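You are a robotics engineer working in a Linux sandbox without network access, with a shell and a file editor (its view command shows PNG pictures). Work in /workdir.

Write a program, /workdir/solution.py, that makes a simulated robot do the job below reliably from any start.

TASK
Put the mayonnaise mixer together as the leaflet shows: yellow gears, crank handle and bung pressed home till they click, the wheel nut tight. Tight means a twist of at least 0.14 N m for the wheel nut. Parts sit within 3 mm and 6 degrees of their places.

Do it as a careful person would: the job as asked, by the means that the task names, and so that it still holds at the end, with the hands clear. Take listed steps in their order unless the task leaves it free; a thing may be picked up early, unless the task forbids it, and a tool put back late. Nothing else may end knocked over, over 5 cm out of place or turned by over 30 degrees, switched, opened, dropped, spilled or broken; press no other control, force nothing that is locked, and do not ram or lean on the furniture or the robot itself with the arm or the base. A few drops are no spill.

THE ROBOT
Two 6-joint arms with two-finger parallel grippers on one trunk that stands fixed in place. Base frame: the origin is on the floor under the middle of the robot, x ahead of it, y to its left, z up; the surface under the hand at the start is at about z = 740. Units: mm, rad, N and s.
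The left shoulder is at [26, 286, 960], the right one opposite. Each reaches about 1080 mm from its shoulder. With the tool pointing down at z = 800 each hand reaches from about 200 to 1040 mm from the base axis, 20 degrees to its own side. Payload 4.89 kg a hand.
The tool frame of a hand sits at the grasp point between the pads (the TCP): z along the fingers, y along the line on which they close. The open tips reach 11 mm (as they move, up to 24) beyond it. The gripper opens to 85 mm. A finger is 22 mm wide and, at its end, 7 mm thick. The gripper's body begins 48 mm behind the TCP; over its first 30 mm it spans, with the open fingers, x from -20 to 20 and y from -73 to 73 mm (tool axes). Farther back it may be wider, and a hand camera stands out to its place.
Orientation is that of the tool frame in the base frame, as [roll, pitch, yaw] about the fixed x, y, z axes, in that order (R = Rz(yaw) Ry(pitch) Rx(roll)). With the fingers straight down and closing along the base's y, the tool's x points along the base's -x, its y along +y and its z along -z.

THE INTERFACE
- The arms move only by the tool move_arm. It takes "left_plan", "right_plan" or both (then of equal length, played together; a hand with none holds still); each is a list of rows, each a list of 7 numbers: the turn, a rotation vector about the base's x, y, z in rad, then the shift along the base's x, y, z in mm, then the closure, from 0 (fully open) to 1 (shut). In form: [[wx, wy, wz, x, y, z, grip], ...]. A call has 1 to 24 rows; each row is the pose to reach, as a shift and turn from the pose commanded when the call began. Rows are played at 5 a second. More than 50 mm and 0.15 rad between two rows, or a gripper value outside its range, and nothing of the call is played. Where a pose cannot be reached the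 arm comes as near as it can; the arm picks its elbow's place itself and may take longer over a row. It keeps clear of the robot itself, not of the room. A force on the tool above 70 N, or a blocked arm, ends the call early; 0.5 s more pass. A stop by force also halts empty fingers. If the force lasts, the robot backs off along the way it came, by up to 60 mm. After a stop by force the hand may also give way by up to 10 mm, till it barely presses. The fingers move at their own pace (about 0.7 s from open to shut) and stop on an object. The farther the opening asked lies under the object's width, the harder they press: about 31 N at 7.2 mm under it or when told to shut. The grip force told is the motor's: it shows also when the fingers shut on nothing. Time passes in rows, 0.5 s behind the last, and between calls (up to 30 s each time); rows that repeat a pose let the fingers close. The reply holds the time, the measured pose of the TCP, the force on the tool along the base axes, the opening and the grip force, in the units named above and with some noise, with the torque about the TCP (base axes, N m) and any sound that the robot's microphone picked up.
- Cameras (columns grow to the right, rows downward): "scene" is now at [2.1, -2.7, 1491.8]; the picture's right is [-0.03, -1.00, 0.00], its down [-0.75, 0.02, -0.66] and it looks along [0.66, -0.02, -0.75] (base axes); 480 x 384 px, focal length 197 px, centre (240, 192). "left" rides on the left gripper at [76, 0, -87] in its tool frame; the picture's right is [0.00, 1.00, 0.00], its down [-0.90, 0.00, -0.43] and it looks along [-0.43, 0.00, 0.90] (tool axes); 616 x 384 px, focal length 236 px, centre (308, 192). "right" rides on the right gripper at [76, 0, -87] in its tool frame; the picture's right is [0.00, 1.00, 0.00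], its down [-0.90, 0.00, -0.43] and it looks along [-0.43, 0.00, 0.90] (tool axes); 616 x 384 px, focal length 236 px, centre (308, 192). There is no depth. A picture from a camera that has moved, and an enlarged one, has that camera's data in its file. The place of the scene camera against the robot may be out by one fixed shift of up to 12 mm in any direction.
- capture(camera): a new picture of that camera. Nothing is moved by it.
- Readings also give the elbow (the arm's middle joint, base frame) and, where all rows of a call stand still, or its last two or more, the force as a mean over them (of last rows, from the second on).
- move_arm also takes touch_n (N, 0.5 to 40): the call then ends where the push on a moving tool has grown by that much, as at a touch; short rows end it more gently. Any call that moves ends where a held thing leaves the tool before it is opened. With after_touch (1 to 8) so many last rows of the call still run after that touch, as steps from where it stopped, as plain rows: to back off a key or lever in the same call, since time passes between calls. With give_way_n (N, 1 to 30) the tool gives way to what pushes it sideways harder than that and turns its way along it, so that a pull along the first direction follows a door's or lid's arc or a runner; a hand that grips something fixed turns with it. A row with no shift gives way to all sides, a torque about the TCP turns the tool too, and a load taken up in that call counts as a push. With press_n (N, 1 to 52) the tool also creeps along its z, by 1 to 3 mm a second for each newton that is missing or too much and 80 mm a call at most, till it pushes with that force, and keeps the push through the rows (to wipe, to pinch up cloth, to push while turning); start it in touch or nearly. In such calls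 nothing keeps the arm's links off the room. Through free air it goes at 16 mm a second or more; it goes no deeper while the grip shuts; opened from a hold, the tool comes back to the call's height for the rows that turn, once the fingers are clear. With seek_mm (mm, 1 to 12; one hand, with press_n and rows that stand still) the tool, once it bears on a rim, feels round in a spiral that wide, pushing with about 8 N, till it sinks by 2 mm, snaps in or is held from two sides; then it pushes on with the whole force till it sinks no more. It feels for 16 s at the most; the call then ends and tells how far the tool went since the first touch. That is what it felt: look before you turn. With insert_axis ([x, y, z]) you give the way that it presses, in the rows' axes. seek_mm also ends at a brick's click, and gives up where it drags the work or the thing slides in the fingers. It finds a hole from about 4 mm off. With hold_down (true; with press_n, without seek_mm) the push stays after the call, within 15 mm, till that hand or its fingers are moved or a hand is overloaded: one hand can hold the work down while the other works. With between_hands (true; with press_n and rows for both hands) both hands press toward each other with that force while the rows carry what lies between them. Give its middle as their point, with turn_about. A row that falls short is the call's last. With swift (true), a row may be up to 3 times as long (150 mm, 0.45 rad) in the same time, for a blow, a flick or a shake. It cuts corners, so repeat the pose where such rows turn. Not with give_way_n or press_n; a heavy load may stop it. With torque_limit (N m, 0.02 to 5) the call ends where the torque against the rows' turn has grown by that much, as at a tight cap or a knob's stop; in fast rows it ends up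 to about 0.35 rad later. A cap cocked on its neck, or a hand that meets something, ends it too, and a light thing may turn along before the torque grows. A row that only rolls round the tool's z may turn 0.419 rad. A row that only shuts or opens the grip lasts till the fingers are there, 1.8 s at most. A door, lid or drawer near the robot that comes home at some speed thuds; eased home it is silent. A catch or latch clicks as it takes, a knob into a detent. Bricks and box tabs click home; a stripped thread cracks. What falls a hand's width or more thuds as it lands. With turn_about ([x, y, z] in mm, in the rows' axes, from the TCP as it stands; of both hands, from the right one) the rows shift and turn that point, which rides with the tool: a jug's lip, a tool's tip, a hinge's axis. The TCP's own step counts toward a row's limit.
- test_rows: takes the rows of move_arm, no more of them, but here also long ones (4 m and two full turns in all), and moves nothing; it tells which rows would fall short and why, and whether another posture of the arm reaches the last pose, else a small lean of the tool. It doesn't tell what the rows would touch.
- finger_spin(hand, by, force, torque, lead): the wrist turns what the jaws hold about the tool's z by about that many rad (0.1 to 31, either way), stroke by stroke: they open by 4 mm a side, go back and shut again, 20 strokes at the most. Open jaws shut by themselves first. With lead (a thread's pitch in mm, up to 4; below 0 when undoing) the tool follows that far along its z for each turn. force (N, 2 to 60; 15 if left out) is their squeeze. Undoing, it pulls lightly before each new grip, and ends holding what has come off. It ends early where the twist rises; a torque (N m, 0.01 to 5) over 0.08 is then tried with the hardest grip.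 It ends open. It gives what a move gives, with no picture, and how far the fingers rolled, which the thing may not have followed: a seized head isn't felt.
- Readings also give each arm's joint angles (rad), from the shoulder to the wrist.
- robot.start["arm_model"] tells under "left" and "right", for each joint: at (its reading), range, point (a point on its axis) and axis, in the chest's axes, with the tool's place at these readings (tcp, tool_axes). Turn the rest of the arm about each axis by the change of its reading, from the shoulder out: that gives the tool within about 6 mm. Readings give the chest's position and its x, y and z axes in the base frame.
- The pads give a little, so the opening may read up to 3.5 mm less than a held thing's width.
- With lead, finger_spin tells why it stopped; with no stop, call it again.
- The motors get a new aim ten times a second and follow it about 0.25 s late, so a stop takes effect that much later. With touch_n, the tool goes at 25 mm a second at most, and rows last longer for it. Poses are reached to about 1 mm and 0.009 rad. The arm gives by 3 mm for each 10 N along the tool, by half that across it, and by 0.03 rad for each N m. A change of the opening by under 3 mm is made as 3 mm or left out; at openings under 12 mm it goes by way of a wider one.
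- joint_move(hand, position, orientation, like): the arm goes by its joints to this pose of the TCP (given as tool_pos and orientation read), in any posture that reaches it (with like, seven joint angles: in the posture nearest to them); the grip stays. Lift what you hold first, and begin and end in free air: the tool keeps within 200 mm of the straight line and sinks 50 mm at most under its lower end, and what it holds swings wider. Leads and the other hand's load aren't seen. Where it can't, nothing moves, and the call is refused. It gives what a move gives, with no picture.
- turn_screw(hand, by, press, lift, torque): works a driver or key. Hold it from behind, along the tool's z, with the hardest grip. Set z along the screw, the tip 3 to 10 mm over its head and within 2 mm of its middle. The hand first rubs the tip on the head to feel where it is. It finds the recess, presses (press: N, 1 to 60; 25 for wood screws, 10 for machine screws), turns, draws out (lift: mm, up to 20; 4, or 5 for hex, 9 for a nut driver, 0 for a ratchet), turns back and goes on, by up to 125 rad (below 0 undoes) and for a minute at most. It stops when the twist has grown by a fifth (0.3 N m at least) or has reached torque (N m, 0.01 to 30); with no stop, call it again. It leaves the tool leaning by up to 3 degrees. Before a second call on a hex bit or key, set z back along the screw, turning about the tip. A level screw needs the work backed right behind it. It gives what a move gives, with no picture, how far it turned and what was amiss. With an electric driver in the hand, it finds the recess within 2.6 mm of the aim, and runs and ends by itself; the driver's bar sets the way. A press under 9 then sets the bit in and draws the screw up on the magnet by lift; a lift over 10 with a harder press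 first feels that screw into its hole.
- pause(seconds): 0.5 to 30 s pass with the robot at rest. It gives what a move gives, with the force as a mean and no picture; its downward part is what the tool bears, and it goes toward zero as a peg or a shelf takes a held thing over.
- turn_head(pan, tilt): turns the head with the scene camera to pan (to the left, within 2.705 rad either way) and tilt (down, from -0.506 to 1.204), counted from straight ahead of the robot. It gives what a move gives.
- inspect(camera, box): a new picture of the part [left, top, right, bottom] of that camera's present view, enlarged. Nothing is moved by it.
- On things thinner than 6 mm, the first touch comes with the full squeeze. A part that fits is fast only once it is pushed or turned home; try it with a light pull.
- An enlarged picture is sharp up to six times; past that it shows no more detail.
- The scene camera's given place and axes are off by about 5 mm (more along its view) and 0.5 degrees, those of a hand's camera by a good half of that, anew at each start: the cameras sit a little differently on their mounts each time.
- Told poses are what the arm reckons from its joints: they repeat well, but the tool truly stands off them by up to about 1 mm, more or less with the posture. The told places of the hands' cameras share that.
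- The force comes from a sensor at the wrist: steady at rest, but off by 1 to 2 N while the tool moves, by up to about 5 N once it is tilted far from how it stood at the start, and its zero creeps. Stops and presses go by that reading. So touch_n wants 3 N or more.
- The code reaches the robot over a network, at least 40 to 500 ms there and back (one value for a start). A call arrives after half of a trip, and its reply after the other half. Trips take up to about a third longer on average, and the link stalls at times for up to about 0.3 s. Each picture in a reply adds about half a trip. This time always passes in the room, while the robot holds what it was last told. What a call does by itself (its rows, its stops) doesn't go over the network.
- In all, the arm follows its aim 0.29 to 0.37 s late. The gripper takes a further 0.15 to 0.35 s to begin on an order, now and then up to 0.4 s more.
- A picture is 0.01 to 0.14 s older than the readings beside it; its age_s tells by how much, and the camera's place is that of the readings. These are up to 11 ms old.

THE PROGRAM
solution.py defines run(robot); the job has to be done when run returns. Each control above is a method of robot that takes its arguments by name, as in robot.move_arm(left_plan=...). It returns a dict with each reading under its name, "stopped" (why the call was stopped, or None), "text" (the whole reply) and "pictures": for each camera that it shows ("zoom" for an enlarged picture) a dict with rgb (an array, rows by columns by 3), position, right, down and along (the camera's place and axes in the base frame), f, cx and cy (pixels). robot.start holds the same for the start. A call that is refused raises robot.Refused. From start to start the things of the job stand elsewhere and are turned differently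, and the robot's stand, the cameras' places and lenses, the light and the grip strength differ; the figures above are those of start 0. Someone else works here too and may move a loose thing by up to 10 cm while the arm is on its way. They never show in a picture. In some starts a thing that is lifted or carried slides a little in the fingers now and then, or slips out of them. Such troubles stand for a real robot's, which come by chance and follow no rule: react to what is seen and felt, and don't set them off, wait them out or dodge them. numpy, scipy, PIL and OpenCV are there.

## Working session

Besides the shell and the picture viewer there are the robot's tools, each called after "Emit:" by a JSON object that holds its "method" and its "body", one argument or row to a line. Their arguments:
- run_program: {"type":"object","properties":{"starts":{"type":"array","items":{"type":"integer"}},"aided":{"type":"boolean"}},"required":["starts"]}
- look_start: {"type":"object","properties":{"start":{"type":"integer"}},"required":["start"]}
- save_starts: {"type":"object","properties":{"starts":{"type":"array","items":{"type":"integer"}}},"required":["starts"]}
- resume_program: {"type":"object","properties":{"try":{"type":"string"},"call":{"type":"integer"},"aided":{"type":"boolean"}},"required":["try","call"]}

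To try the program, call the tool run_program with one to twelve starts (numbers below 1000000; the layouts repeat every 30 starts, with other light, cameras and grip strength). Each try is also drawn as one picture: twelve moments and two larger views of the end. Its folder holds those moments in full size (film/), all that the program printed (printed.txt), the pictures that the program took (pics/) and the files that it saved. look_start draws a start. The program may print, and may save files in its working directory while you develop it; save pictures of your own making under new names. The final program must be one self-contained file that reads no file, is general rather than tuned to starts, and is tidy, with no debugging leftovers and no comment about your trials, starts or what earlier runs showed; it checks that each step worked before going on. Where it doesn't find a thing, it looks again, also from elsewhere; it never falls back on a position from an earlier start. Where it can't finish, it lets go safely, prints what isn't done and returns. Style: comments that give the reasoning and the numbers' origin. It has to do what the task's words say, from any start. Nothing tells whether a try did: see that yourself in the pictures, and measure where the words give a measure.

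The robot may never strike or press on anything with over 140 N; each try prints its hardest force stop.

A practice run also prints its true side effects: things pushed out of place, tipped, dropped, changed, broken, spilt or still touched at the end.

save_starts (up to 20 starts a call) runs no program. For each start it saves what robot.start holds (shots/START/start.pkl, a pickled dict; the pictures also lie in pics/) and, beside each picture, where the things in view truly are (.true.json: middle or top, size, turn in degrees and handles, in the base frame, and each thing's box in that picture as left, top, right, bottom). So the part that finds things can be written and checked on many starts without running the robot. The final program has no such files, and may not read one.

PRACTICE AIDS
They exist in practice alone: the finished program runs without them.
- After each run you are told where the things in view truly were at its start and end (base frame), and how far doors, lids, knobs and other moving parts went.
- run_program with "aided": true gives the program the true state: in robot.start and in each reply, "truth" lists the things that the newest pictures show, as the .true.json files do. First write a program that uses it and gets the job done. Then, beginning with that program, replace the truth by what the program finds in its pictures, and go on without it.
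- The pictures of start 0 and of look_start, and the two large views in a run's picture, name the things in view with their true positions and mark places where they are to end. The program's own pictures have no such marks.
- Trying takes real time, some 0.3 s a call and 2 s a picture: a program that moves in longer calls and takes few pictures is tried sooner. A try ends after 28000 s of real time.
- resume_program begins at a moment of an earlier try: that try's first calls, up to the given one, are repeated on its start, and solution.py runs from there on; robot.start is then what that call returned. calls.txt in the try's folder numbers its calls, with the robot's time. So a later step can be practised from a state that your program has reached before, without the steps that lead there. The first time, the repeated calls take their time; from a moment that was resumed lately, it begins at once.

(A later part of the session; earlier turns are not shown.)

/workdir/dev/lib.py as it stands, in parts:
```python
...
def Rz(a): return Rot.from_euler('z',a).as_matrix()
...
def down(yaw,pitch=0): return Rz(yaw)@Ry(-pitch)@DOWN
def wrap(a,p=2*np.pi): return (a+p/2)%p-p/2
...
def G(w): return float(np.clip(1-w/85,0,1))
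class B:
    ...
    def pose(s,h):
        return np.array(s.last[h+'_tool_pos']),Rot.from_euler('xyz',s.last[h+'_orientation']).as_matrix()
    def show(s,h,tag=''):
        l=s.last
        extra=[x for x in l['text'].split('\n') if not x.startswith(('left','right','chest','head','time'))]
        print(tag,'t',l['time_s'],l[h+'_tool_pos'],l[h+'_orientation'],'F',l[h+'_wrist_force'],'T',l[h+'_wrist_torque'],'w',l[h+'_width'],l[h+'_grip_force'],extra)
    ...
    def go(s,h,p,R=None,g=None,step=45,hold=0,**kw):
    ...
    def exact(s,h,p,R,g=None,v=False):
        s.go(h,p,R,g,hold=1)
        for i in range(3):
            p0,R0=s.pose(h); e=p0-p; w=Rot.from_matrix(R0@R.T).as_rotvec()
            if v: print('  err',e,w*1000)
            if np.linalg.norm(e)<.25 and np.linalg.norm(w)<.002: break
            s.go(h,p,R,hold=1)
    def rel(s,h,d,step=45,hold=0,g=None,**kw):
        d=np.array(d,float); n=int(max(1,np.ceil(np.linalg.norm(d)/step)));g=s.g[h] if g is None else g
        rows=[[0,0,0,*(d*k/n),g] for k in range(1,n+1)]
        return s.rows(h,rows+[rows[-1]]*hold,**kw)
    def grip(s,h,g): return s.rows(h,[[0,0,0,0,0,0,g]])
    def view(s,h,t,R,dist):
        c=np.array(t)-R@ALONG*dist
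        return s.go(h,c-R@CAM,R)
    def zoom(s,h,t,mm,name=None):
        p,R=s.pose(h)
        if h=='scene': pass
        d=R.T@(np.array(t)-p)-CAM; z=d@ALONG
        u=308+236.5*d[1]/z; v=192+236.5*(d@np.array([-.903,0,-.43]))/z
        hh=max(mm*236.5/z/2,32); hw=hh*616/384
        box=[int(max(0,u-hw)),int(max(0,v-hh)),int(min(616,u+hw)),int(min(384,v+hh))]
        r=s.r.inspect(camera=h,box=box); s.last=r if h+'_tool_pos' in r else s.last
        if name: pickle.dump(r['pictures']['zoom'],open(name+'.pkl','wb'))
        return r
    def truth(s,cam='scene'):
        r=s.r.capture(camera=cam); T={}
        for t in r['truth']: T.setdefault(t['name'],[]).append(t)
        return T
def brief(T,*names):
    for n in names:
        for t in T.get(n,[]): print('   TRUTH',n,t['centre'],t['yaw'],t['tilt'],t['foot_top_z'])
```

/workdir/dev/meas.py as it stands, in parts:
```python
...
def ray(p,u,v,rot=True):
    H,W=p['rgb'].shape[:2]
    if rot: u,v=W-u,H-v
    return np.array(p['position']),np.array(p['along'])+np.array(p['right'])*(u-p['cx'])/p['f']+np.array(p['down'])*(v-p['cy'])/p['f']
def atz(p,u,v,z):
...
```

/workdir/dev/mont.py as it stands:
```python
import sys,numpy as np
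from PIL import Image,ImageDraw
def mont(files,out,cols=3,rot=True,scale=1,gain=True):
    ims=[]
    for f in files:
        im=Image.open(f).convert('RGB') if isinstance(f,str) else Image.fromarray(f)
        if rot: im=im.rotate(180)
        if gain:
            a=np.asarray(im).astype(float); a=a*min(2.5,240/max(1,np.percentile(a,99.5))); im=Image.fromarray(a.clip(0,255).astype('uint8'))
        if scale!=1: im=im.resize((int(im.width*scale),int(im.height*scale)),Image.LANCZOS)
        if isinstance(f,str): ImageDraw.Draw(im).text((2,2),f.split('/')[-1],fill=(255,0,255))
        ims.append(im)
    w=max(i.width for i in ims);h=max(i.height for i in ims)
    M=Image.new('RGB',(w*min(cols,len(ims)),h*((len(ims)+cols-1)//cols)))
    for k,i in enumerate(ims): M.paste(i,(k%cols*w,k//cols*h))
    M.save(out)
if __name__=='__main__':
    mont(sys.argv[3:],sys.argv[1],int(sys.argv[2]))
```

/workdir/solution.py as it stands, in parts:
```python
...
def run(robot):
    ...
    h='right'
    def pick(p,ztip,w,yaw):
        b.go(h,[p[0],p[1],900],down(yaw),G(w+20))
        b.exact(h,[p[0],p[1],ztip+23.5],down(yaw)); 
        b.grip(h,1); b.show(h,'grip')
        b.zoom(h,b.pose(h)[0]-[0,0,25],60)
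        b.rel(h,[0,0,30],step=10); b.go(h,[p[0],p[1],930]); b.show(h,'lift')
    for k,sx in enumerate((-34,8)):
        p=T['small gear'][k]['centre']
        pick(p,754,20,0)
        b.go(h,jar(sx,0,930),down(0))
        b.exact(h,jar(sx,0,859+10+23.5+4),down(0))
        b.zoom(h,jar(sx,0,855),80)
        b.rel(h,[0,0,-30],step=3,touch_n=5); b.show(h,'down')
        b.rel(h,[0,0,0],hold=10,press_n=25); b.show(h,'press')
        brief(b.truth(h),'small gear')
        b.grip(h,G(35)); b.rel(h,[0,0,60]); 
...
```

```bash
cd /workdir; head -20 runs/005_start0/printed.txt | cut -c1-160; tail -3 runs/005_start0/calls.txt; ls runs/005_start0/pics/*zoom.png | tail -7 | sed -n '1,4p;6,7p'| xargs python3 dev/mont.py tmp/m.png 3
```

```text
[  95. -178.]
at t 68.7 [674.9, 315.9, 783.3] [3.14, -0.005, -1.491] F [0.4, 0.0, 0.0] T [0.0, 0.06, -0.01] w 30.0 0.0 []
grip t 70.5 [674.9, 315.9, 783.4] [3.14, -0.005, -1.489] F [0.4, 0.1, 0.1] T [-0.01, 0.04, 0.03] w 8.0 31.1 []
lift t 73.3 [674.8, 315.8, 923.2] [3.138, -0.005, -1.49] F [0.4, -0.1, -1.7] T [0.02, 0.1, -0.01] w 8.0 30.9 []
   TRUTH mixer lid [718.0, 318.0, 907.0] -85.0 0 [883.0, 931.0]
  err [-0.42  0.82  0.4 ] [ 0.43 -3.57 -3.97]
  err [-0.32 -0.38 -0.1 ] [ 0.43 -3.57 -3.97]
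  err [ 0.78 -0.38 -0.7 ] [-0.7   5.55  5.03]
   TRUTH mixer lid [685.0, -4.0, 887.0] 97.0 1 [862.0, 911.0]
STOP stopped in row 15 (left hand): the force on the tool changed by as much as was asked; the commanded pose now lies on the row's line, as far along as the to
down t 87.5 [729.1, 0.2, 865.9] [3.136, 0.0, 1.697] F [0.8, 0.2, -0.6] T [0.03, -0.05, 0.08] w 8.0 30.7 ["stopped in row 15 (left hand): the force on the tool c
pause t 88.6 [729.2, 0.2, 866.4] [3.136, 0.002, 1.695] F [0.8, 0.3, -0.9] T [-0.02, -0.03, 0.01] w 8.0 31.1 []
   TRUTH mixer lid [685.0, -4.0, 850.0] 97.0 0 [826.0, 875.0]
open t 90.4 [729.0, -0.1, 866.3] [3.136, 0.002, 1.695] F [0.6, 0.0, 0.0] T [-0.01, 0.09, 0.0] w 25.2 0.2 []
   TRUTH mixer lid [685.0, -4.0, 850.0] 97.0 0 [826.0, 873.0]
   TRUTH mixer beater [690.0, -38.0, 807.0] -168.0 0 [756.0, 859.0]
   TRUTH mixer beater [684.0, 4.0, 807.0] -168.0 0 [756.0, 859.0]
   TRUTH mixer jar [685.0, -4.0, 786.0] 97.0 0 [740.0, 833.0]
grip t 103.8 [532.6, -295.0, 778.5] [-3.14, 0.004, -3.142] F [0.3, 0.1, 0.6] T [-0.02, 0.06, 0.0] w 19.6 30.7 []
lift t 106.8 [531.1, -294.8, 929.8] [-3.141, -0.004, -3.142] F [0.0, 0.5, 0.1] T [-0.07, 0.01, -0.01] w 19.6 30.9 []
111 149.4 s move_arm
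112 149.6 s capture
113 149.8 s inspect
```

View /workdir/tmp/m.png

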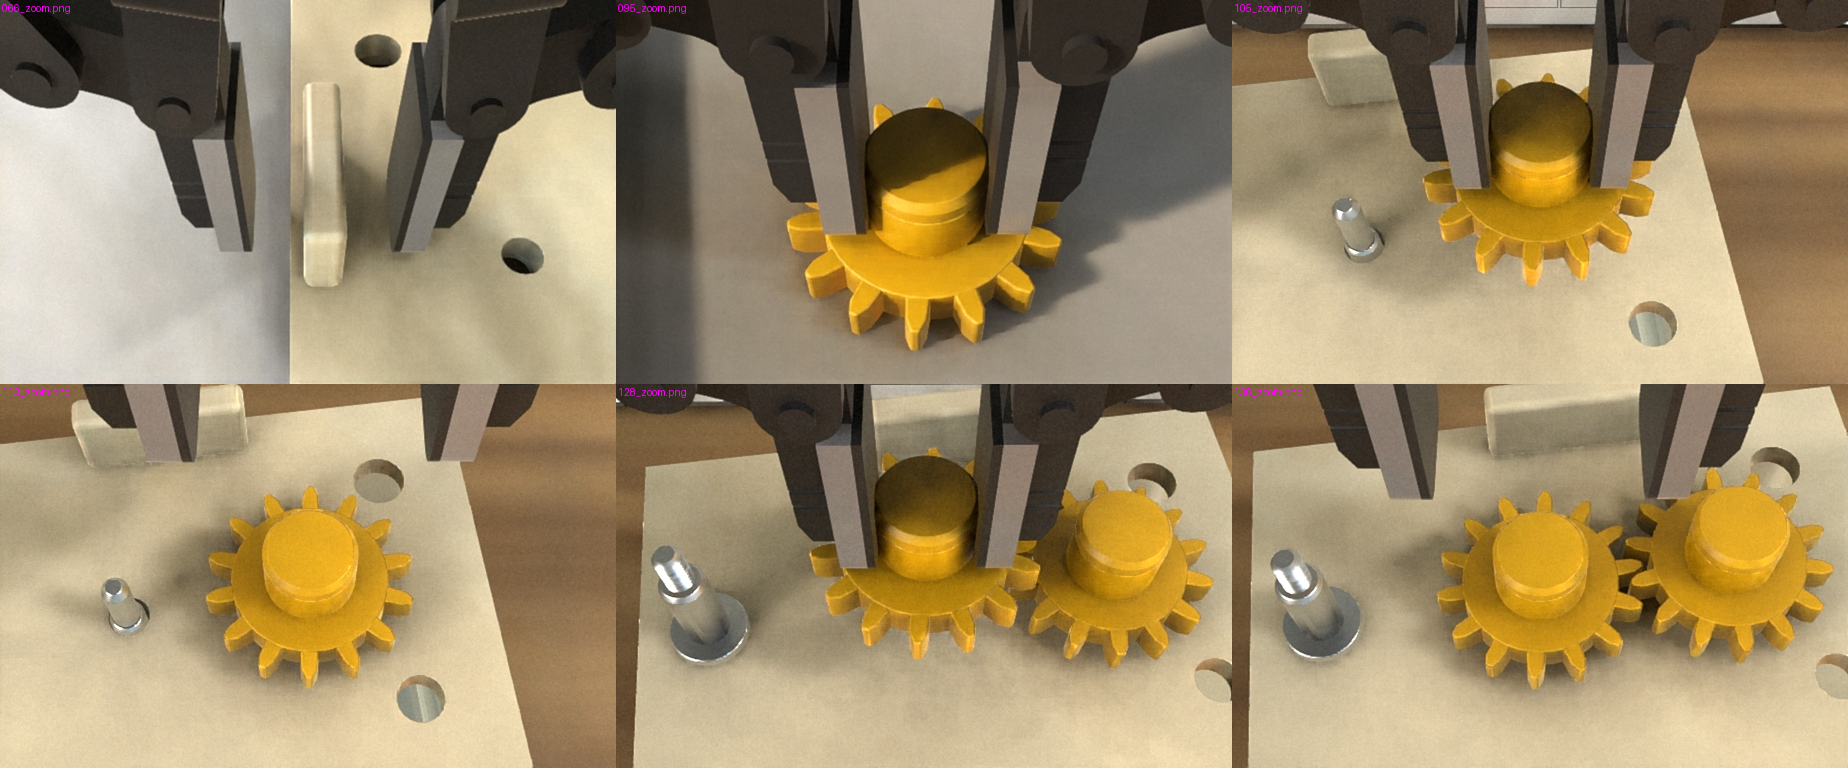

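```bash
cd /workdir; cat dev/lib.py > solution.py; cat >> solution.py <<'E'
def run(robot):
    b=B(robot); h='right'
    b.last=robot.pause(seconds=.5)
    def jar(x,y,z): return np.array([685.5,-4.1,0])+Rz(jy)@[x,y,z]
    jy=np.radians(97.3)
    # press gear 1 with shut fingertips
    b.go(h,jar(-34,0,930),down(0),1)
    b.exact(h,jar(-34,0,894),down(0))
    b.rel(h,[0,0,-10],step=2,touch_n=4); b.show(h,'touch')
    for f in (8,12,16,20,25):
        b.rel(h,[0,0,0],hold=6,press_n=f); b.show(h,'press %d'%f)
    print(list(b.last))
    b.rel(h,[0,0,60])
    b.go(h,[600,-300,980],down(0),0)
    T=b.truth(h); brief(T,'small gear')
    def pick(name,ztip,w,yaw):
        p=T[name][0]['centre']
        b.go(h,[p[0],p[1],930],down(yaw),G(w+20))
        b.exact(h,[p[0],p[1],ztip+23.5],down(yaw)); 
        b.grip(h,1); b.show(h,'grip '+name)
        b.rel(h,[0,0,30],step=10); b.go(h,[p[0],p[1],960]); 
        b.zoom(h,b.pose(h)[0]-[0,0,35],70)
    def put(name,q,ztip,yaw,travel,f,w):
        b.go(h,[q[0],q[1],max(960,ztip+30)],down(yaw))
        b.exact(h,[q[0],q[1],ztip+23.5],down(yaw))
        b.zoom(h,b.pose(h)[0]-[0,0,40],70)
        b.rel(h,[0,0,-travel],step=3,touch_n=4); b.show(h,'down')
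        brief(b.truth(h),name)
        b.rel(h,[0,0,0],hold=4,press_n=f,seek_mm=3); b.show(h,'seek')
        brief(b.truth(h),name)
        if name=='wheel nut':
            for k in range(3):
                b.last=robot.finger_spin(hand=h,by=12,force=20,torque=.2,lead=1); b.show(h,'spin'); b.g[h]=G(b.last[h+'_width'])
                brief(b.truth(h),name,'mixer jar','crank wheel')
                if 'tight' in b.last['text'] or 'rose' in b.last['text'] or 'rise' in b.last['text']: break
        b.grip(h,G(w+10)); b.rel(h,[0,0,60]); 
        brief(b.truth(h),name)
        b.zoom(h,[q[0],q[1],ztip-20],80)
    wy=np.radians(-82)
    pick('crank wheel',753.5,21,wy)
    put('crank wheel',jar(59,0,0),873+3+9.5,jy-np.pi,40,8,21)
    pick('wheel nut',751,23,0)
    put('wheel nut',jar(59,0,0),873+3+7,0,20,8,23)
E
```

```text
(no output)
```

Emit:
{"method": "resume_program", "body": {
  "try": "005_start0",
  "call": 113,
  "aided": true
}}

```text
start 0: the program ran to its end; ended at 394 s after 67 calls; force stops 0; side effects: none; picture: runs/006_start0/film.png
truly, at the start (base frame, mm): mixer jar middle [685.0, -4.0, 786.0], turned 97.0 degrees; mixer beater middle [554.0, 364.0, 795.0], turned -85.0 degrees; mixer beater middle [563.0, 264.0, 795.0], turned -85.0 degrees; mixer lid middle [719.0, 318.0, 768.0], turned -85.0 degrees; crank wheel middle [636.0, -280.0, 755.0], turned -82.0 degrees; oil dripper middle [743.0, -255.0, 775.0], turned -82.0 degrees; dripper needle middle [753.0, -324.0, 784.0], turned -82.0 degrees; small gear middle [532.0, -295.0, 755.0], turned -82.0 degrees; small gear middle [546.0, -394.0, 755.0], turned -82.0 degrees; wheel nut middle [647.0, -360.0, 751.0], turned -82.0 degrees; crank handle middle [655.0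, -419.0, 760.0], turned -82.0 degrees; lid bung middle [763.0, -394.0, 758.0], turned -82.0 degrees; whisk tray middle [659.0, 313.0, 751.0], turned -85.0 degrees; gear tray middle [649.0, -339.0, 753.0], turned -82.0 degrees; mixer leaflet middle [937.0, -47.0, 873.0], turned -90.0 degrees
truly, at the end (base frame, mm): mixer jar middle [688.0, 0.0, 786.0], turned 101.0 degrees; mixer beater middle [694.0, -33.0, 807.0], turned -165.0 degrees; mixer beater middle [686.0, 8.0, 807.0], turned -157.0 degrees; mixer lid middle [688.0, 1.0, 850.0], turned 101.0 degrees; crank wheel middle [677.0, 59.0, 853.0], turned -79.0 degrees; oil dripper middle [743.0, -255.0, 775.0], turned -82.0 degrees; dripper needle middle [753.0, -324.0, 784.0], turned -82.0 degrees; small gear middle [694.0, -33.0, 854.0], turned -70.0 degrees; small gear middle [686.0, 8.0, 854.0], turned -70.0 degrees; wheel nut middle [677.0, 59.0, 871.0], turned 20.0 degrees; lid bung middle [763.0, -394.0, 758.0], turned -82.0 degrees; whisk tray middle [659.0, 313.0, 751.0], turned -85.0 degrees; mixer leaflet middle [937.0, -47.0, 873.0], turned -90.0 degrees
e first touch: [-2.7, -0.8, 0.0]', 'stopped in row 5 (right hand): it sank and bears again, or is held from two sides; the commanded pose is now the measured one']
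   TRUTH crank wheel [676.0, 54.0, 854.0] -83.0 0 [842.0, 865.0]
   TRUTH crank wheel [676.0, 54.0, 853.0] -83.0 0 [842.0, 864.0]
grip wheel nut t 218.4 [647.4, -360.1, 774.6] [-3.138, -0.007, 3.139] F [0.3, 0.2, 0.9] T [-0.04, 0.05, -0.01] w 23.2 30.9 []
STOP stopped in row 4 (right hand): the force on the tool changed by as much as was asked; the commanded pose now lies on the row's line, as far along as the tool got
down t 231.2 [677.8, 54.7, 901.0] [3.14, 0.0, 3.14] F [-0.8, -0.3, -1.5] T [0.08, 0.07, -0.01] w 23.2 30.7 ["stopped in row 4 (right hand): the force on the tool changed by as much as was asked; the commanded pose now lies on the row's line, as far along as the tool got"]
   TRUTH wheel nut [677.0, 55.0, 878.0] -81.0 0 [871.0, 886.0]
STOP stopped in row 5 (right hand): it sank and bears again, or is held from two sides; the commanded pose is now the measured one
seek t 243.8 [677.0, 57.3, 898.8] [3.135, 0.007, 3.105] F [0.0, 1.0, -0.5] T [-0.07, -0.04, 0.0] w 22.8 31.0 ['the right tool went since the first touch: [-0.4, 2.6, -1.0]', 'stopped in row 5 (right hand): it sank and bears again, or is held from two sides; the commanded pose is now the measured one']
   TRUTH wheel nut [676.0, 58.0, 877.0] -79.0 0 [870.0, 885.0]
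spin t 295.9 [676.5, 57.6, 898.4] [3.129, 0.009, -2.611] F [0.1, 0.3, 0.3] T [-0.05, 0.0, -0.01] w 35.2 0.0 ['fingers rolled: 12.008', 'strokes: 6']
   TRUTH wheel nut [677.0, 58.0, 875.0] -46.0 0 [868.0, 883.0]
   TRUTH mixer jar [688.0, 0.0, 786.0] 101.0 0 [740.0, 833.0]
   TRUTH crank wheel [677.0, 58.0, 853.0] -79.0 0 [842.0, 864.0]
spin t 338.8 [676.2, 58.3, 896.8] [3.128, -0.018, 1.096] F [0.1, 0.1, 0.4] T [-0.01, 0.01, -0.03] w 35.2 0.1 ['fingers rolled: 12.008', 'strokes: 5']
   TRUTH wheel nut [677.0, 59.0, 873.0] -12.0 0 [866.0, 881.0]
   TRUTH mixer jar [688.0, 0.0, 786.0] 101.0 0 [740.0, 833.0]
   TRUTH crank wheel [677.0, 59.0, 853.0] -79.0 0 [842.0, 864.0]
spin t 390.1 [675.8, 57.0, 895.8] [3.107, -0.009, 1.663] F [0.3, 0.3, 0.4] T [-0.06, 0.02, -0.02] w 35.2 0.2 ['fingers rolled: 12.008', 'strokes: 5']
   TRUTH wheel nut [677.0, 59.0, 871.0] 20.0 0 [864.0, 879.0]
   TRUTH mixer jar [688.0, 0.0, 786.0] 101.0 0 [740.0, 833.0]
   TRUTH crank wheel [677.0, 59.0, 853.0] -79.0 0 [842.0, 864.0]
   TRUTH wheel nut [677.0, 59.0, 871.0] 20.0 0 [864.0, 879.0]
```

```bash
cd /workdir; head -20 runs/006_start0/printed.txt | cut -c1-200; tail -1 runs/006_start0/calls.txt; ls runs/006_start0/pics/*zoom.png | tail -6 | xargs python3 dev/mont.py tmp/m.png 3
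```

```text
STOP stopped in row 5 (right hand): the force on the tool changed by as much as was asked; the commanded pose now lies on the row's line, as far along as the tool got
touch t 159.3 [690.6, -37.6, 889.7] [3.14, -0.003, -3.141] F [0.3, 0.1, 2.1] T [-0.03, 0.04, 0.01] w 0.0 20.8 ["stopped in row 5 (right hand): the force on the tool changed by as much as was asked; th
press 8 t 161.5 [690.1, -37.2, 889.5] [3.14, 0.0, 3.142] F [0.1, -0.2, 6.9] T [0.01, 0.0, 0.01] w 0.0 20.8 []
press 12 t 163.7 [690.3, -37.2, 889.3] [3.138, 0.002, 3.142] F [0.1, 0.2, 12.1] T [-0.04, 0.04, 0.01] w 0.0 21.3 []
press 16 t 165.9 [690.8, -36.9, 889.1] [3.138, 0.002, 3.142] F [-0.4, 0.1, 16.1] T [-0.05, 0.02, 0.01] w 0.0 21.1 []
press 20 t 168.1 [691.3, -36.6, 887.9] [3.138, 0.004, -3.141] F [-0.3, -0.2, 20.0] T [-0.01, 0.11, 0.01] w 0.0 20.9 ['heard: snap']
press 25 t 170.3 [691.1, -36.6, 887.8] [3.137, 0.005, -3.141] F [0.0, 0.3, 25.7] T [-0.03, 0.17, 0.0] w 0.0 20.9 []
['stopped', 'text', 'time_s', 'left_tool_pos', 'left_orientation', 'left_wrist_force', 'left_mean force', 'left_wrist_torque', 'left_width', 'left_grip_force', 'left_joint angles', 'left_elbow', 'righ
   TRUTH small gear [690.0, -38.0, 854.0] -73.0 0 [843.0, 865.0]
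   TRUTH small gear [684.0, 4.0, 854.0] -80.0 0 [843.0, 865.0]
grip crank wheel t 183.7 [636.3, -280.2, 776.8] [3.14, -0.002, 1.709] F [0.0, 0.3, 1.0] T [-0.06, 0.02, 0.0] w 22.0 30.5 []
STOP stopped in row 14 (right hand): the force on the tool changed by as much as was asked; the commanded pose now lies on the row's line, as far along as the tool got
down t 198.1 [678.1, 54.2, 875.3] [3.14, -0.003, 1.698] F [0.1, 0.3, 1.7] T [-0.03, -0.01, 0.0] w 22.0 30.5 ["stopped in row 14 (right hand): the force on the tool changed by as much as was asked; the
   TRUTH crank wheel [679.0, 54.0, 854.0] -83.0 0 [842.0, 865.0]
STOP stopped in row 5 (right hand): it sank and bears again, or is held from two sides; the commanded pose is now the measured one
seek t 204.6 [675.4, 53.1, 875.5] [3.135, -0.005, 1.7] F [-0.2, 0.1, 0.3] T [0.0, 0.0, 0.0] w 22.0 30.5 ['the right tool went since the first touch: [-2.7, -0.8, 0.0]', 'stopped in row 5 (right hand):
   TRUTH crank wheel [676.0, 54.0, 854.0] -83.0 0 [842.0, 865.0]
   TRUTH crank wheel [676.0, 54.0, 853.0] -83.0 0 [842.0, 864.0]
grip wheel nut t 218.4 [647.4, -360.1, 774.6] [-3.138, -0.007, 3.139] F [0.3, 0.2, 0.9] T [-0.04, 0.05, -0.01] w 23.2 30.9 []
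STOP stopped in row 4 (right hand): the force on the tool changed by as much as was asked; the commanded pose now lies on the row's line, as far along as the tool got
180 393.6 s inspect
```

View /workdir/tmp/m.png

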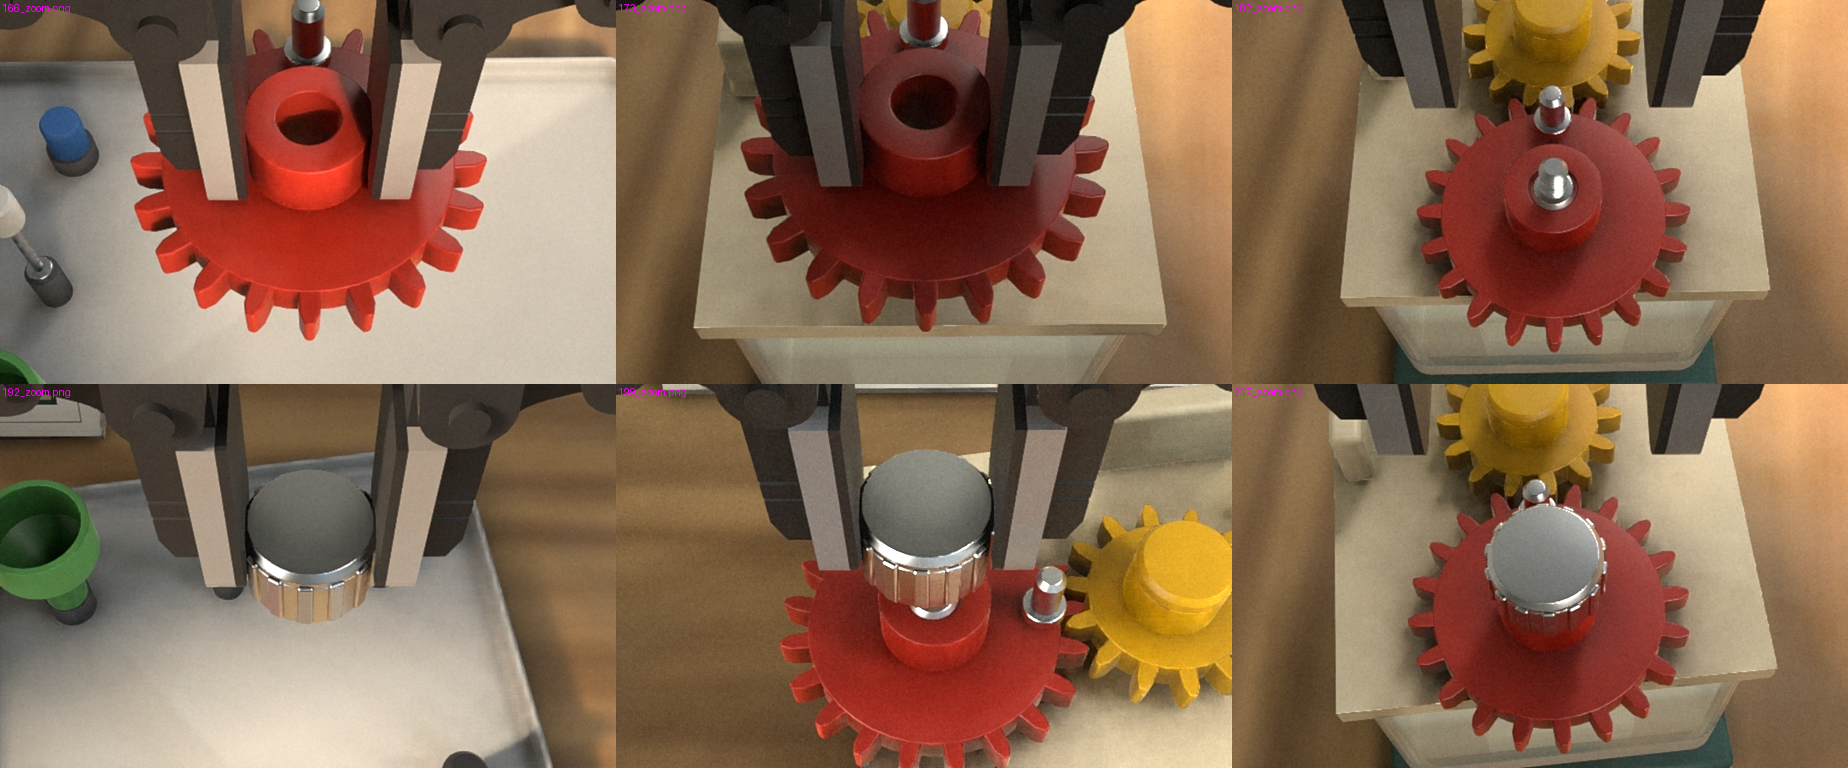

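```bash
cd /workdir; cat dev/lib.py > solution.py; cat >> solution.py <<'E'
def run(robot):
    b=B(robot); h='right'
    b.last=robot.pause(seconds=.5)
    name='wheel nut'
    b.exact(h,[677.3,58.6,894],down(1.6),G(33))
    b.last=robot.finger_spin(hand=h,by=20,force=20,torque=.2,lead=1); b.show(h,'spin'); b.g[h]=G(b.last[h+'_width'])
    brief(b.truth(h),name,'mixer jar','crank wheel')
E
```

```text
(no output)
```

Emit:
{"method": "resume_program", "body": {
  "try": "006_start0",
  "call": 180,
  "aided": true
}}

```text
start 0: the program ran to its end; ended at 419 s after 7 calls; force stops 0; side effects: none; picture: runs/007_start0/film.png
truly, at the start (base frame, mm): mixer jar middle [685.0, -4.0, 786.0], turned 97.0 degrees; mixer beater middle [554.0, 364.0, 795.0], turned -85.0 degrees; mixer beater middle [563.0, 264.0, 795.0], turned -85.0 degrees; mixer lid middle [719.0, 318.0, 768.0], turned -85.0 degrees; crank wheel middle [636.0, -280.0, 755.0], turned -82.0 degrees; oil dripper middle [743.0, -255.0, 775.0], turned -82.0 degrees; dripper needle middle [753.0, -324.0, 784.0], turned -82.0 degrees; small gear middle [532.0, -295.0, 755.0], turned -82.0 degrees; small gear middle [546.0, -394.0, 755.0], turned -82.0 degrees; wheel nut middle [647.0, -360.0, 751.0], turned -82.0 degrees; crank handle middle [655.0, -419.0, 760.0], turned -82.0 degrees; lid bung middle [763.0, -394.0, 758.0], turned -82.0 degrees; whisk tray middle [659.0, 313.0, 751.0], turned -85.0 degrees; gear tray middle [649.0, -339.0, 753.0], turned -82.0 degrees; mixer leaflet middle [937.0, -47.0, 873.0], turned -90.0 degrees
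truly, at the end (base frame, mm): mixer jar middle [688.0, 0.0, 786.0], turned 101.0 degrees; mixer lid middle [688.0, 0.0, 850.0], turned 101.0 degrees; crank wheel middle [677.0, 58.0, 853.0], turned -78.0 degrees; oil dripper middle [743.0, -255.0, 775.0], turned -82.0 degrees; small gear middle [694.0, -33.0, 854.0], turned -70.0 degrees; small gear middle [686.0, 8.0, 854.0], turned -70.0 degrees; wheel nut middle [677.0, 58.0, 871.0], turned -78.0 degrees; whisk tray middle [659.0, 313.0, 751.0], turned -85.0 degrees; mixer leaflet middle [937.0, -47.0, 873.0], turned -90.0 degrees; gear tray middle [649.0, -339.0, 753.0], turned -82.0 degrees
spin t 418.9 [676.8, 58.2, 893.2] [3.138, -0.003, 3.056] F [0.1, 0.1, 0.3] T [-0.03, -0.01, -0.01] w 35.2 0.0 ['fingers rolled: 1.361', 'strokes: 3', 'stopped: the twist at the wrist rose to the torque asked for']
   TRUTH wheel nut [677.0, 58.0, 871.0] -78.0 0 [864.0, 879.0]
   TRUTH mixer jar [688.0, 0.0, 786.0] 101.0 0 [740.0, 833.0]
   TRUTH crank wheel [677.0, 58.0, 853.0] -78.0 0 [842.0, 864.0]
```

```bash
cd /workdir; cat dev/lib.py > solution.py; cat >> solution.py <<'E'
def run(robot):
    b=B(robot); h='right'
    b.last=robot.pause(seconds=.5)
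    b.exact(h,[677.3,58.6,894],down(1.6),G(33))
    b.last=robot.finger_spin(hand=h,by=20,force=20,torque=.2,lead=1); b.show(h,'spin'); b.g[h]=G(b.last[h+'_width'])
    b.rel(h,[0,0,80])
    jy=np.radians(101)
    def jar(x,y,z): return np.array([688.2,.4,0])+Rz(jy)@[x,y,z]
    for i,(yaw,pitch) in enumerate(((0,-.44),(0,.4),(1.5,.2))):
        b.view(h,jar(0,0,850),down(yaw,pitch),260); b.zoom(h,jar(0,0,850),130,'asm%d'%i); b.zoom(h,jar(50,0,860),60,'asmw%d'%i)
    b.go(h,[600,-300,980],down(0),0)
    T=b.truth(h)
    def pick(name,ztip,w,yaw):
        p=T[name][0]['centre']
        b.go(h,[p[0],p[1],930],down(yaw),G(w+20))
        b.exact(h,[p[0],p[1],ztip+23.5],down(yaw)); 
        b.grip(h,1); b.show(h,'grip '+name)
        b.rel(h,[0,0,30],step=10); b.go(h,[p[0],p[1],990]); 
        b.zoom(h,b.pose(h)[0]-[0,0,40],70)
        q=b.pose(h)[0]
        robot.inspect(camera='scene',box=scenebox(q-[0,0,50]))
    S=robot.capture(camera='scene')['pictures']['scene']
    def scenebox(q):
        d=q-S['position'];u=240+S['f']*(d@S['right'])/(d@S['along']);v=192+S['f']*(d@S['down'])/(d@S['along'])
        return [int(u-25),int(v-20),int(u+25),int(v+20)]
    def put(name,q,ztip,yaw,travel,fs,w):
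        b.go(h,[q[0],q[1],max(990,ztip+30)],down(yaw))
        b.exact(h,[q[0],q[1],ztip+23.5],down(yaw))
        b.zoom(h,b.pose(h)[0]-[0,0,40],70)
        b.rel(h,[0,0,-travel],step=3,touch_n=4); b.show(h,'down')
        brief(b.truth(h),name)
        for f in fs:
            b.rel(h,[0,0,0],hold=6,press_n=f); b.show(h,'press %d'%f)
            if 'heard' in b.last['text']: break
        b.grip(h,G(w+10)); b.rel(h,[0,0,60]); 
        brief(b.truth(h),name,'mixer jar')
        b.zoom(h,[q[0],q[1],ztip-20],80)
    pick('crank handle',762,18,0)
    put('crank handle',np.array([677.2,58.3,0])+Rz(np.radians(-78))@[22,0,0],870+18,jy,25,(8,12,16,20,25,30),18)
    pick('lid bung',760,18,0)
    put('lid bung',jar(-55,-28,0),843+16,wrap(jy+np.arctan2(28,21),np.pi),20,(8,12,16,20,25,30),18)
    pick('oil dripper',791,44,0)
    put('oil dripper',jar(-55,28,0),843+47,0,20,(5,),44)
    pick('dripper needle',808,14,0)
    put('dripper needle',jar(-55,28,0),895+62,0,70,(),14)
    b.go(h,[600,-100,1050],down(0),0)
    b.view(h,jar(0,0,850),down(0,.4),300); b.zoom(h,jar(0,0,850),160)
E
```

```text
(no output)
```

Emit:
{"method": "resume_program", "body": {
  "try": "006_start0",
  "call": 180,
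  "aided": true
}}

```text
start 0: the program ran to its end; ended at 565 s after 115 calls; force stops 0; side effects: none; picture: runs/008_start0/film.png
truly, at the start (base frame, mm): mixer jar middle [685.0, -4.0, 786.0], turned 97.0 degrees; mixer beater middle [554.0, 364.0, 795.0], turned -85.0 degrees; mixer beater middle [563.0, 264.0, 795.0], turned -85.0 degrees; mixer lid middle [719.0, 318.0, 768.0], turned -85.0 degrees; crank wheel middle [636.0, -280.0, 755.0], turned -82.0 degrees; oil dripper middle [743.0, -255.0, 775.0], turned -82.0 degrees; dripper needle middle [753.0, -324.0, 784.0], turned -82.0 degrees; small gear middle [532.0, -295.0, 755.0], turned -82.0 degrees; small gear middle [546.0, -394.0, 755.0], turned -82.0 degrees; wheel nut middle [647.0, -360.0, 751.0], turned -82.0 degrees; crank handle middle [655.0, -419.0, 760.0], turned -82.0 degrees; lid bung middle [763.0, -394.0, 758.0], turned -82.0 degrees; whisk tray middle [659.0, 313.0, 751.0], turned -85.0 degrees; gear tray middle [649.0, -339.0, 753.0], turned -82.0 degrees; mixer leaflet middle [937.0, -47.0, 873.0], turned -90.0 degrees
truly, at the end (base frame, mm): mixer jar middle [688.0, 0.0, 786.0], turned 101.0 degrees; mixer beater middle [694.0, -33.0, 807.0], turned -165.0 degrees; mixer beater middle [686.0, 8.0, 807.0], turned -157.0 degrees; mixer lid middle [688.0, 1.0, 850.0], turned 101.0 degrees; crank wheel middle [677.0, 59.0, 853.0], turned -74.0 degrees; oil dripper middle [671.0, -59.0, 859.0], turned -82.0 degrees; dripper needle middle [671.0, -59.0, 874.0], turned -82.0 degrees; small gear middle [694.0, -33.0, 854.0], turned -70.0 degrees; small gear middle [686.0, 8.0, 854.0], turned -70.0 degrees; wheel nut middle [677.0, 58.0, 871.0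], turned -70.0 degrees; crank handle middle [683.0, 36.0, 870.0], turned 20.0 degrees; lid bung middle [726.0, -48.0, 844.0], turned -107.0 degrees; whisk tray middle [659.0, 313.0, 751.0], turned -85.0 degrees; mixer leaflet middle [937.0, -47.0, 873.0], turned -90.0 degrees; gear tray middle [649.0, -339.0, 753.0], turned -82.0 degrees
along as the tool got
down t 495.3 [726.5, -48.8, 878.0] [-3.142, 0.003, 2.691] F [0.1, -0.6, 0.4] T [-0.05, 0.0, -0.02] w 17.6 31.1 ["stopped in row 4 (right hand): the force on the tool changed by as much as was asked; the commanded pose now lies on the row's line, as far along as the tool got"]
   TRUTH lid bung [725.0, -48.0, 854.0] -108.0 1 [839.0, 868.0]
press 8 t 497.7 [726.5, -48.7, 873.9] [-3.14, 0.005, 2.69] F [-1.2, -2.6, 6.3] T [-0.12, 0.07, -0.01] w 17.6 30.6 []
press 12 t 499.9 [726.5, -48.6, 872.5] [3.14, 0.005, 2.691] F [-2.3, -1.3, 11.5] T [-0.08, 0.15, -0.01] w 17.6 31.3 []
press 16 t 502.1 [726.5, -48.8, 868.5] [3.14, 0.004, 2.691] F [-3.8, -2.0, 15.9] T [-0.09, 0.22, 0.0] w 17.6 30.9 ['heard: snap']
   TRUTH lid bung [726.0, -48.0, 844.0] -107.0 0 [830.0, 858.0]
   TRUTH mixer jar [688.0, 0.0, 786.0] 101.0 0 [740.0, 833.0]
grip oil dripper t 514.8 [743.2, -255.6, 814.7] [3.137, -0.002, 3.14] F [0.0, 0.2, 0.6] T [-0.07, 0.02, -0.02] w 43.6 31.0 []
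STOP stopped in row 7 (right hand): the force on the tool changed by as much as was asked; the commanded pose now lies on the row's line, as far along as the tool got
down t 527.4 [671.5, -58.9, 898.2] [-3.134, 0.0, 3.14] F [0.4, 0.7, 1.6] T [-0.1, -0.01, 0.0] w 43.6 30.4 ["stopped in row 7 (right hand): the force on the tool changed by as much as was asked; the commanded pose now lies on the row's line, as far along as the tool got"]
   TRUTH oil dripper [671.0, -59.0, 859.0] -82.0 1 [828.0, 890.0]
press 5 t 529.8 [671.5, -58.9, 898.2] [-3.134, 0.0, 3.14] F [-0.5, 0.1, 5.1] T [-0.1, 0.03, 0.0] w 43.6 31.0 []
   TRUTH oil dripper [671.0, -59.0, 859.0] -82.0 0 [828.0, 890.0]
   TRUTH mixer jar [688.0, 0.0, 786.0] 101.0 0 [740.0, 833.0]
grip dripper needle t 542.3 [753.1, -323.9, 831.5] [-3.136, 0.007, -3.141] F [0.1, -0.1, 0.7] T [0.01, -0.01, -0.01] w 14.0 31.0 []
STOP stopped in row 22 (right hand): the force on the tool changed by as much as was asked; the commanded pose now lies on the row's line, as far along as the tool got
down t 557.8 [671.5, -59.3, 921.6] [3.141, 0.0, 3.14] F [-0.1, 0.4, 1.6] T [-0.1, -0.02, 0.02] w 14.0 30.9 ["stopped in row 22 (right hand): the force on the tool changed by as much as was asked; the commanded pose now lies on the row's line, as far along as the tool got"]
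   TRUTH dripper needle [671.0, -59.0, 874.0] -82.0 1 [836.0, 912.0]
   TRUTH dripper needle [671.0, -59.0, 874.0] -82.0 0 [836.0, 912.0]
   TRUTH mixer jar [688.0, 0.0, 786.0] 101.0 0 [740.0, 833.0]
```

```bash
cd /workdir; cut -c1-170 runs/008_start0/printed.txt | grep -v ^STOP | head -14; ls runs/008_start0/pics/*zoom.png | tail -23 | tr '\n' ' '
```

```text
spin t 427.8 [676.6, 57.7, 893.7] [3.141, -0.002, 2.707] F [0.2, 0.2, 0.2] T [-0.05, 0.02, -0.02] w 35.2 0.1 ['fingers rolled: 1.484', 'strokes: 4', 'stopped: the twist a
grip crank handle t 449.6 [655.3, -418.5, 785.6] [3.138, 0.0, -3.136] F [0.4, 0.6, 1.1] T [-0.11, 0.08, 0.01] w 17.2 31.0 []
down t 463.9 [681.9, 36.4, 895.7] [-3.14, 0.002, -1.372] F [0.1, 0.0, 1.8] T [-0.08, -0.02, -0.01] w 17.2 30.8 ["stopped in row 8 (right hand): the force on the tool chan
   TRUTH crank handle [683.0, 36.0, 871.0] 19.0 0 [854.0, 887.0]
press 8 t 466.4 [682.3, 36.5, 895.2] [-3.138, 0.002, -1.372] F [-0.6, -1.1, 7.5] T [-0.1, 0.01, 0.0] w 17.2 30.4 []
press 12 t 468.6 [682.2, 36.4, 894.9] [-3.135, 0.002, -1.372] F [0.3, -1.3, 11.3] T [-0.11, 0.04, 0.0] w 17.2 30.9 []
press 16 t 470.8 [682.0, 36.6, 894.1] [-3.135, 0.004, -1.372] F [-0.7, -2.3, 15.2] T [-0.03, 0.04, -0.01] w 17.2 30.5 ['heard: snap']
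   TRUTH crank handle [683.0, 37.0, 870.0] 20.0 0 [854.0, 887.0]
   TRUTH mixer jar [688.0, 0.0, 786.0] 101.0 0 [740.0, 833.0]
grip lid bung t 482.6 [763.8, -394.3, 783.4] [3.14, 0.0, 3.141] F [0.4, 0.8, 1.0] T [-0.13, 0.06, 0.0] w 17.2 31.0 []
down t 495.3 [726.5, -48.8, 878.0] [-3.142, 0.003, 2.691] F [0.1, -0.6, 0.4] T [-0.05, 0.0, -0.02] w 17.6 31.1 ["stopped in row 4 (right hand): the force on the tool chan
   TRUTH lid bung [725.0, -48.0, 854.0] -108.0 1 [839.0, 868.0]
press 8 t 497.7 [726.5, -48.7, 873.9] [-3.14, 0.005, 2.69] F [-1.2, -2.6, 6.3] T [-0.12, 0.07, -0.01] w 17.6 30.6 []
press 12 t 499.9 [726.5, -48.6, 872.5] [3.14, 0.005, 2.691] F [-2.3, -1.3, 11.5] T [-0.08, 0.15, -0.01] w 17.6 31.3 []
runs/008_start0/pics/229_zoom.png runs/008_start0/pics/230_zoom.png runs/008_start0/pics/232_zoom.png runs/008_start0/pics/233_zoom.png runs/008_start0/pics/235_zoom.png runs/008_start0/pics/236_zoom.png runs/008_start0/pics/248_zoom.png runs/008_start0/pics/249_zoom.png runs/008_start0/pics/255_zoom.png runs/008_start0/pics/265_zoom.png runs/008_start0/pics/272_zoom.png runs/008_start0/pics/273_zoom.png runs/008_start0/pics/280_zoom.png runs/008_start0/pics/289_zoom.png runs/008_start0/pics/299_zoom.png runs/008_start0/pics/300_zoom.png runs/008_start0/pics/306_zoom.png runs/008_start0/pics/313_zoom.png runs/008_start0/pics/323_zoom.png runs/008_start0/pics/324_zoom.png runs/008_start0/pics/330_zoom.png runs/008_start0/pics/336_zoom.png runs/008_start0/pics/339_zoom.png 
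```

```bash
cd /workdir/runs/008_start0/pics; python3 ../../../dev/mont.py /workdir/tmp/m.png 3 229_zoom.png 233_zoom.png 248_zoom.png 265_zoom.png 272_zoom.png 273_zoom.png 299_zoom.png 300_zoom.png 323_zoom.png 324_zoom.png 336_zoom.png 339_zoom.png; python3 -c "
from PIL import Image
i=Image.open('/workdir/tmp/m.png'); i.resize((i.width*3//4,i.height*3//4),Image.LANCZOS).save('/workdir/tmp/m.png')"
```

```text
(no output)
```

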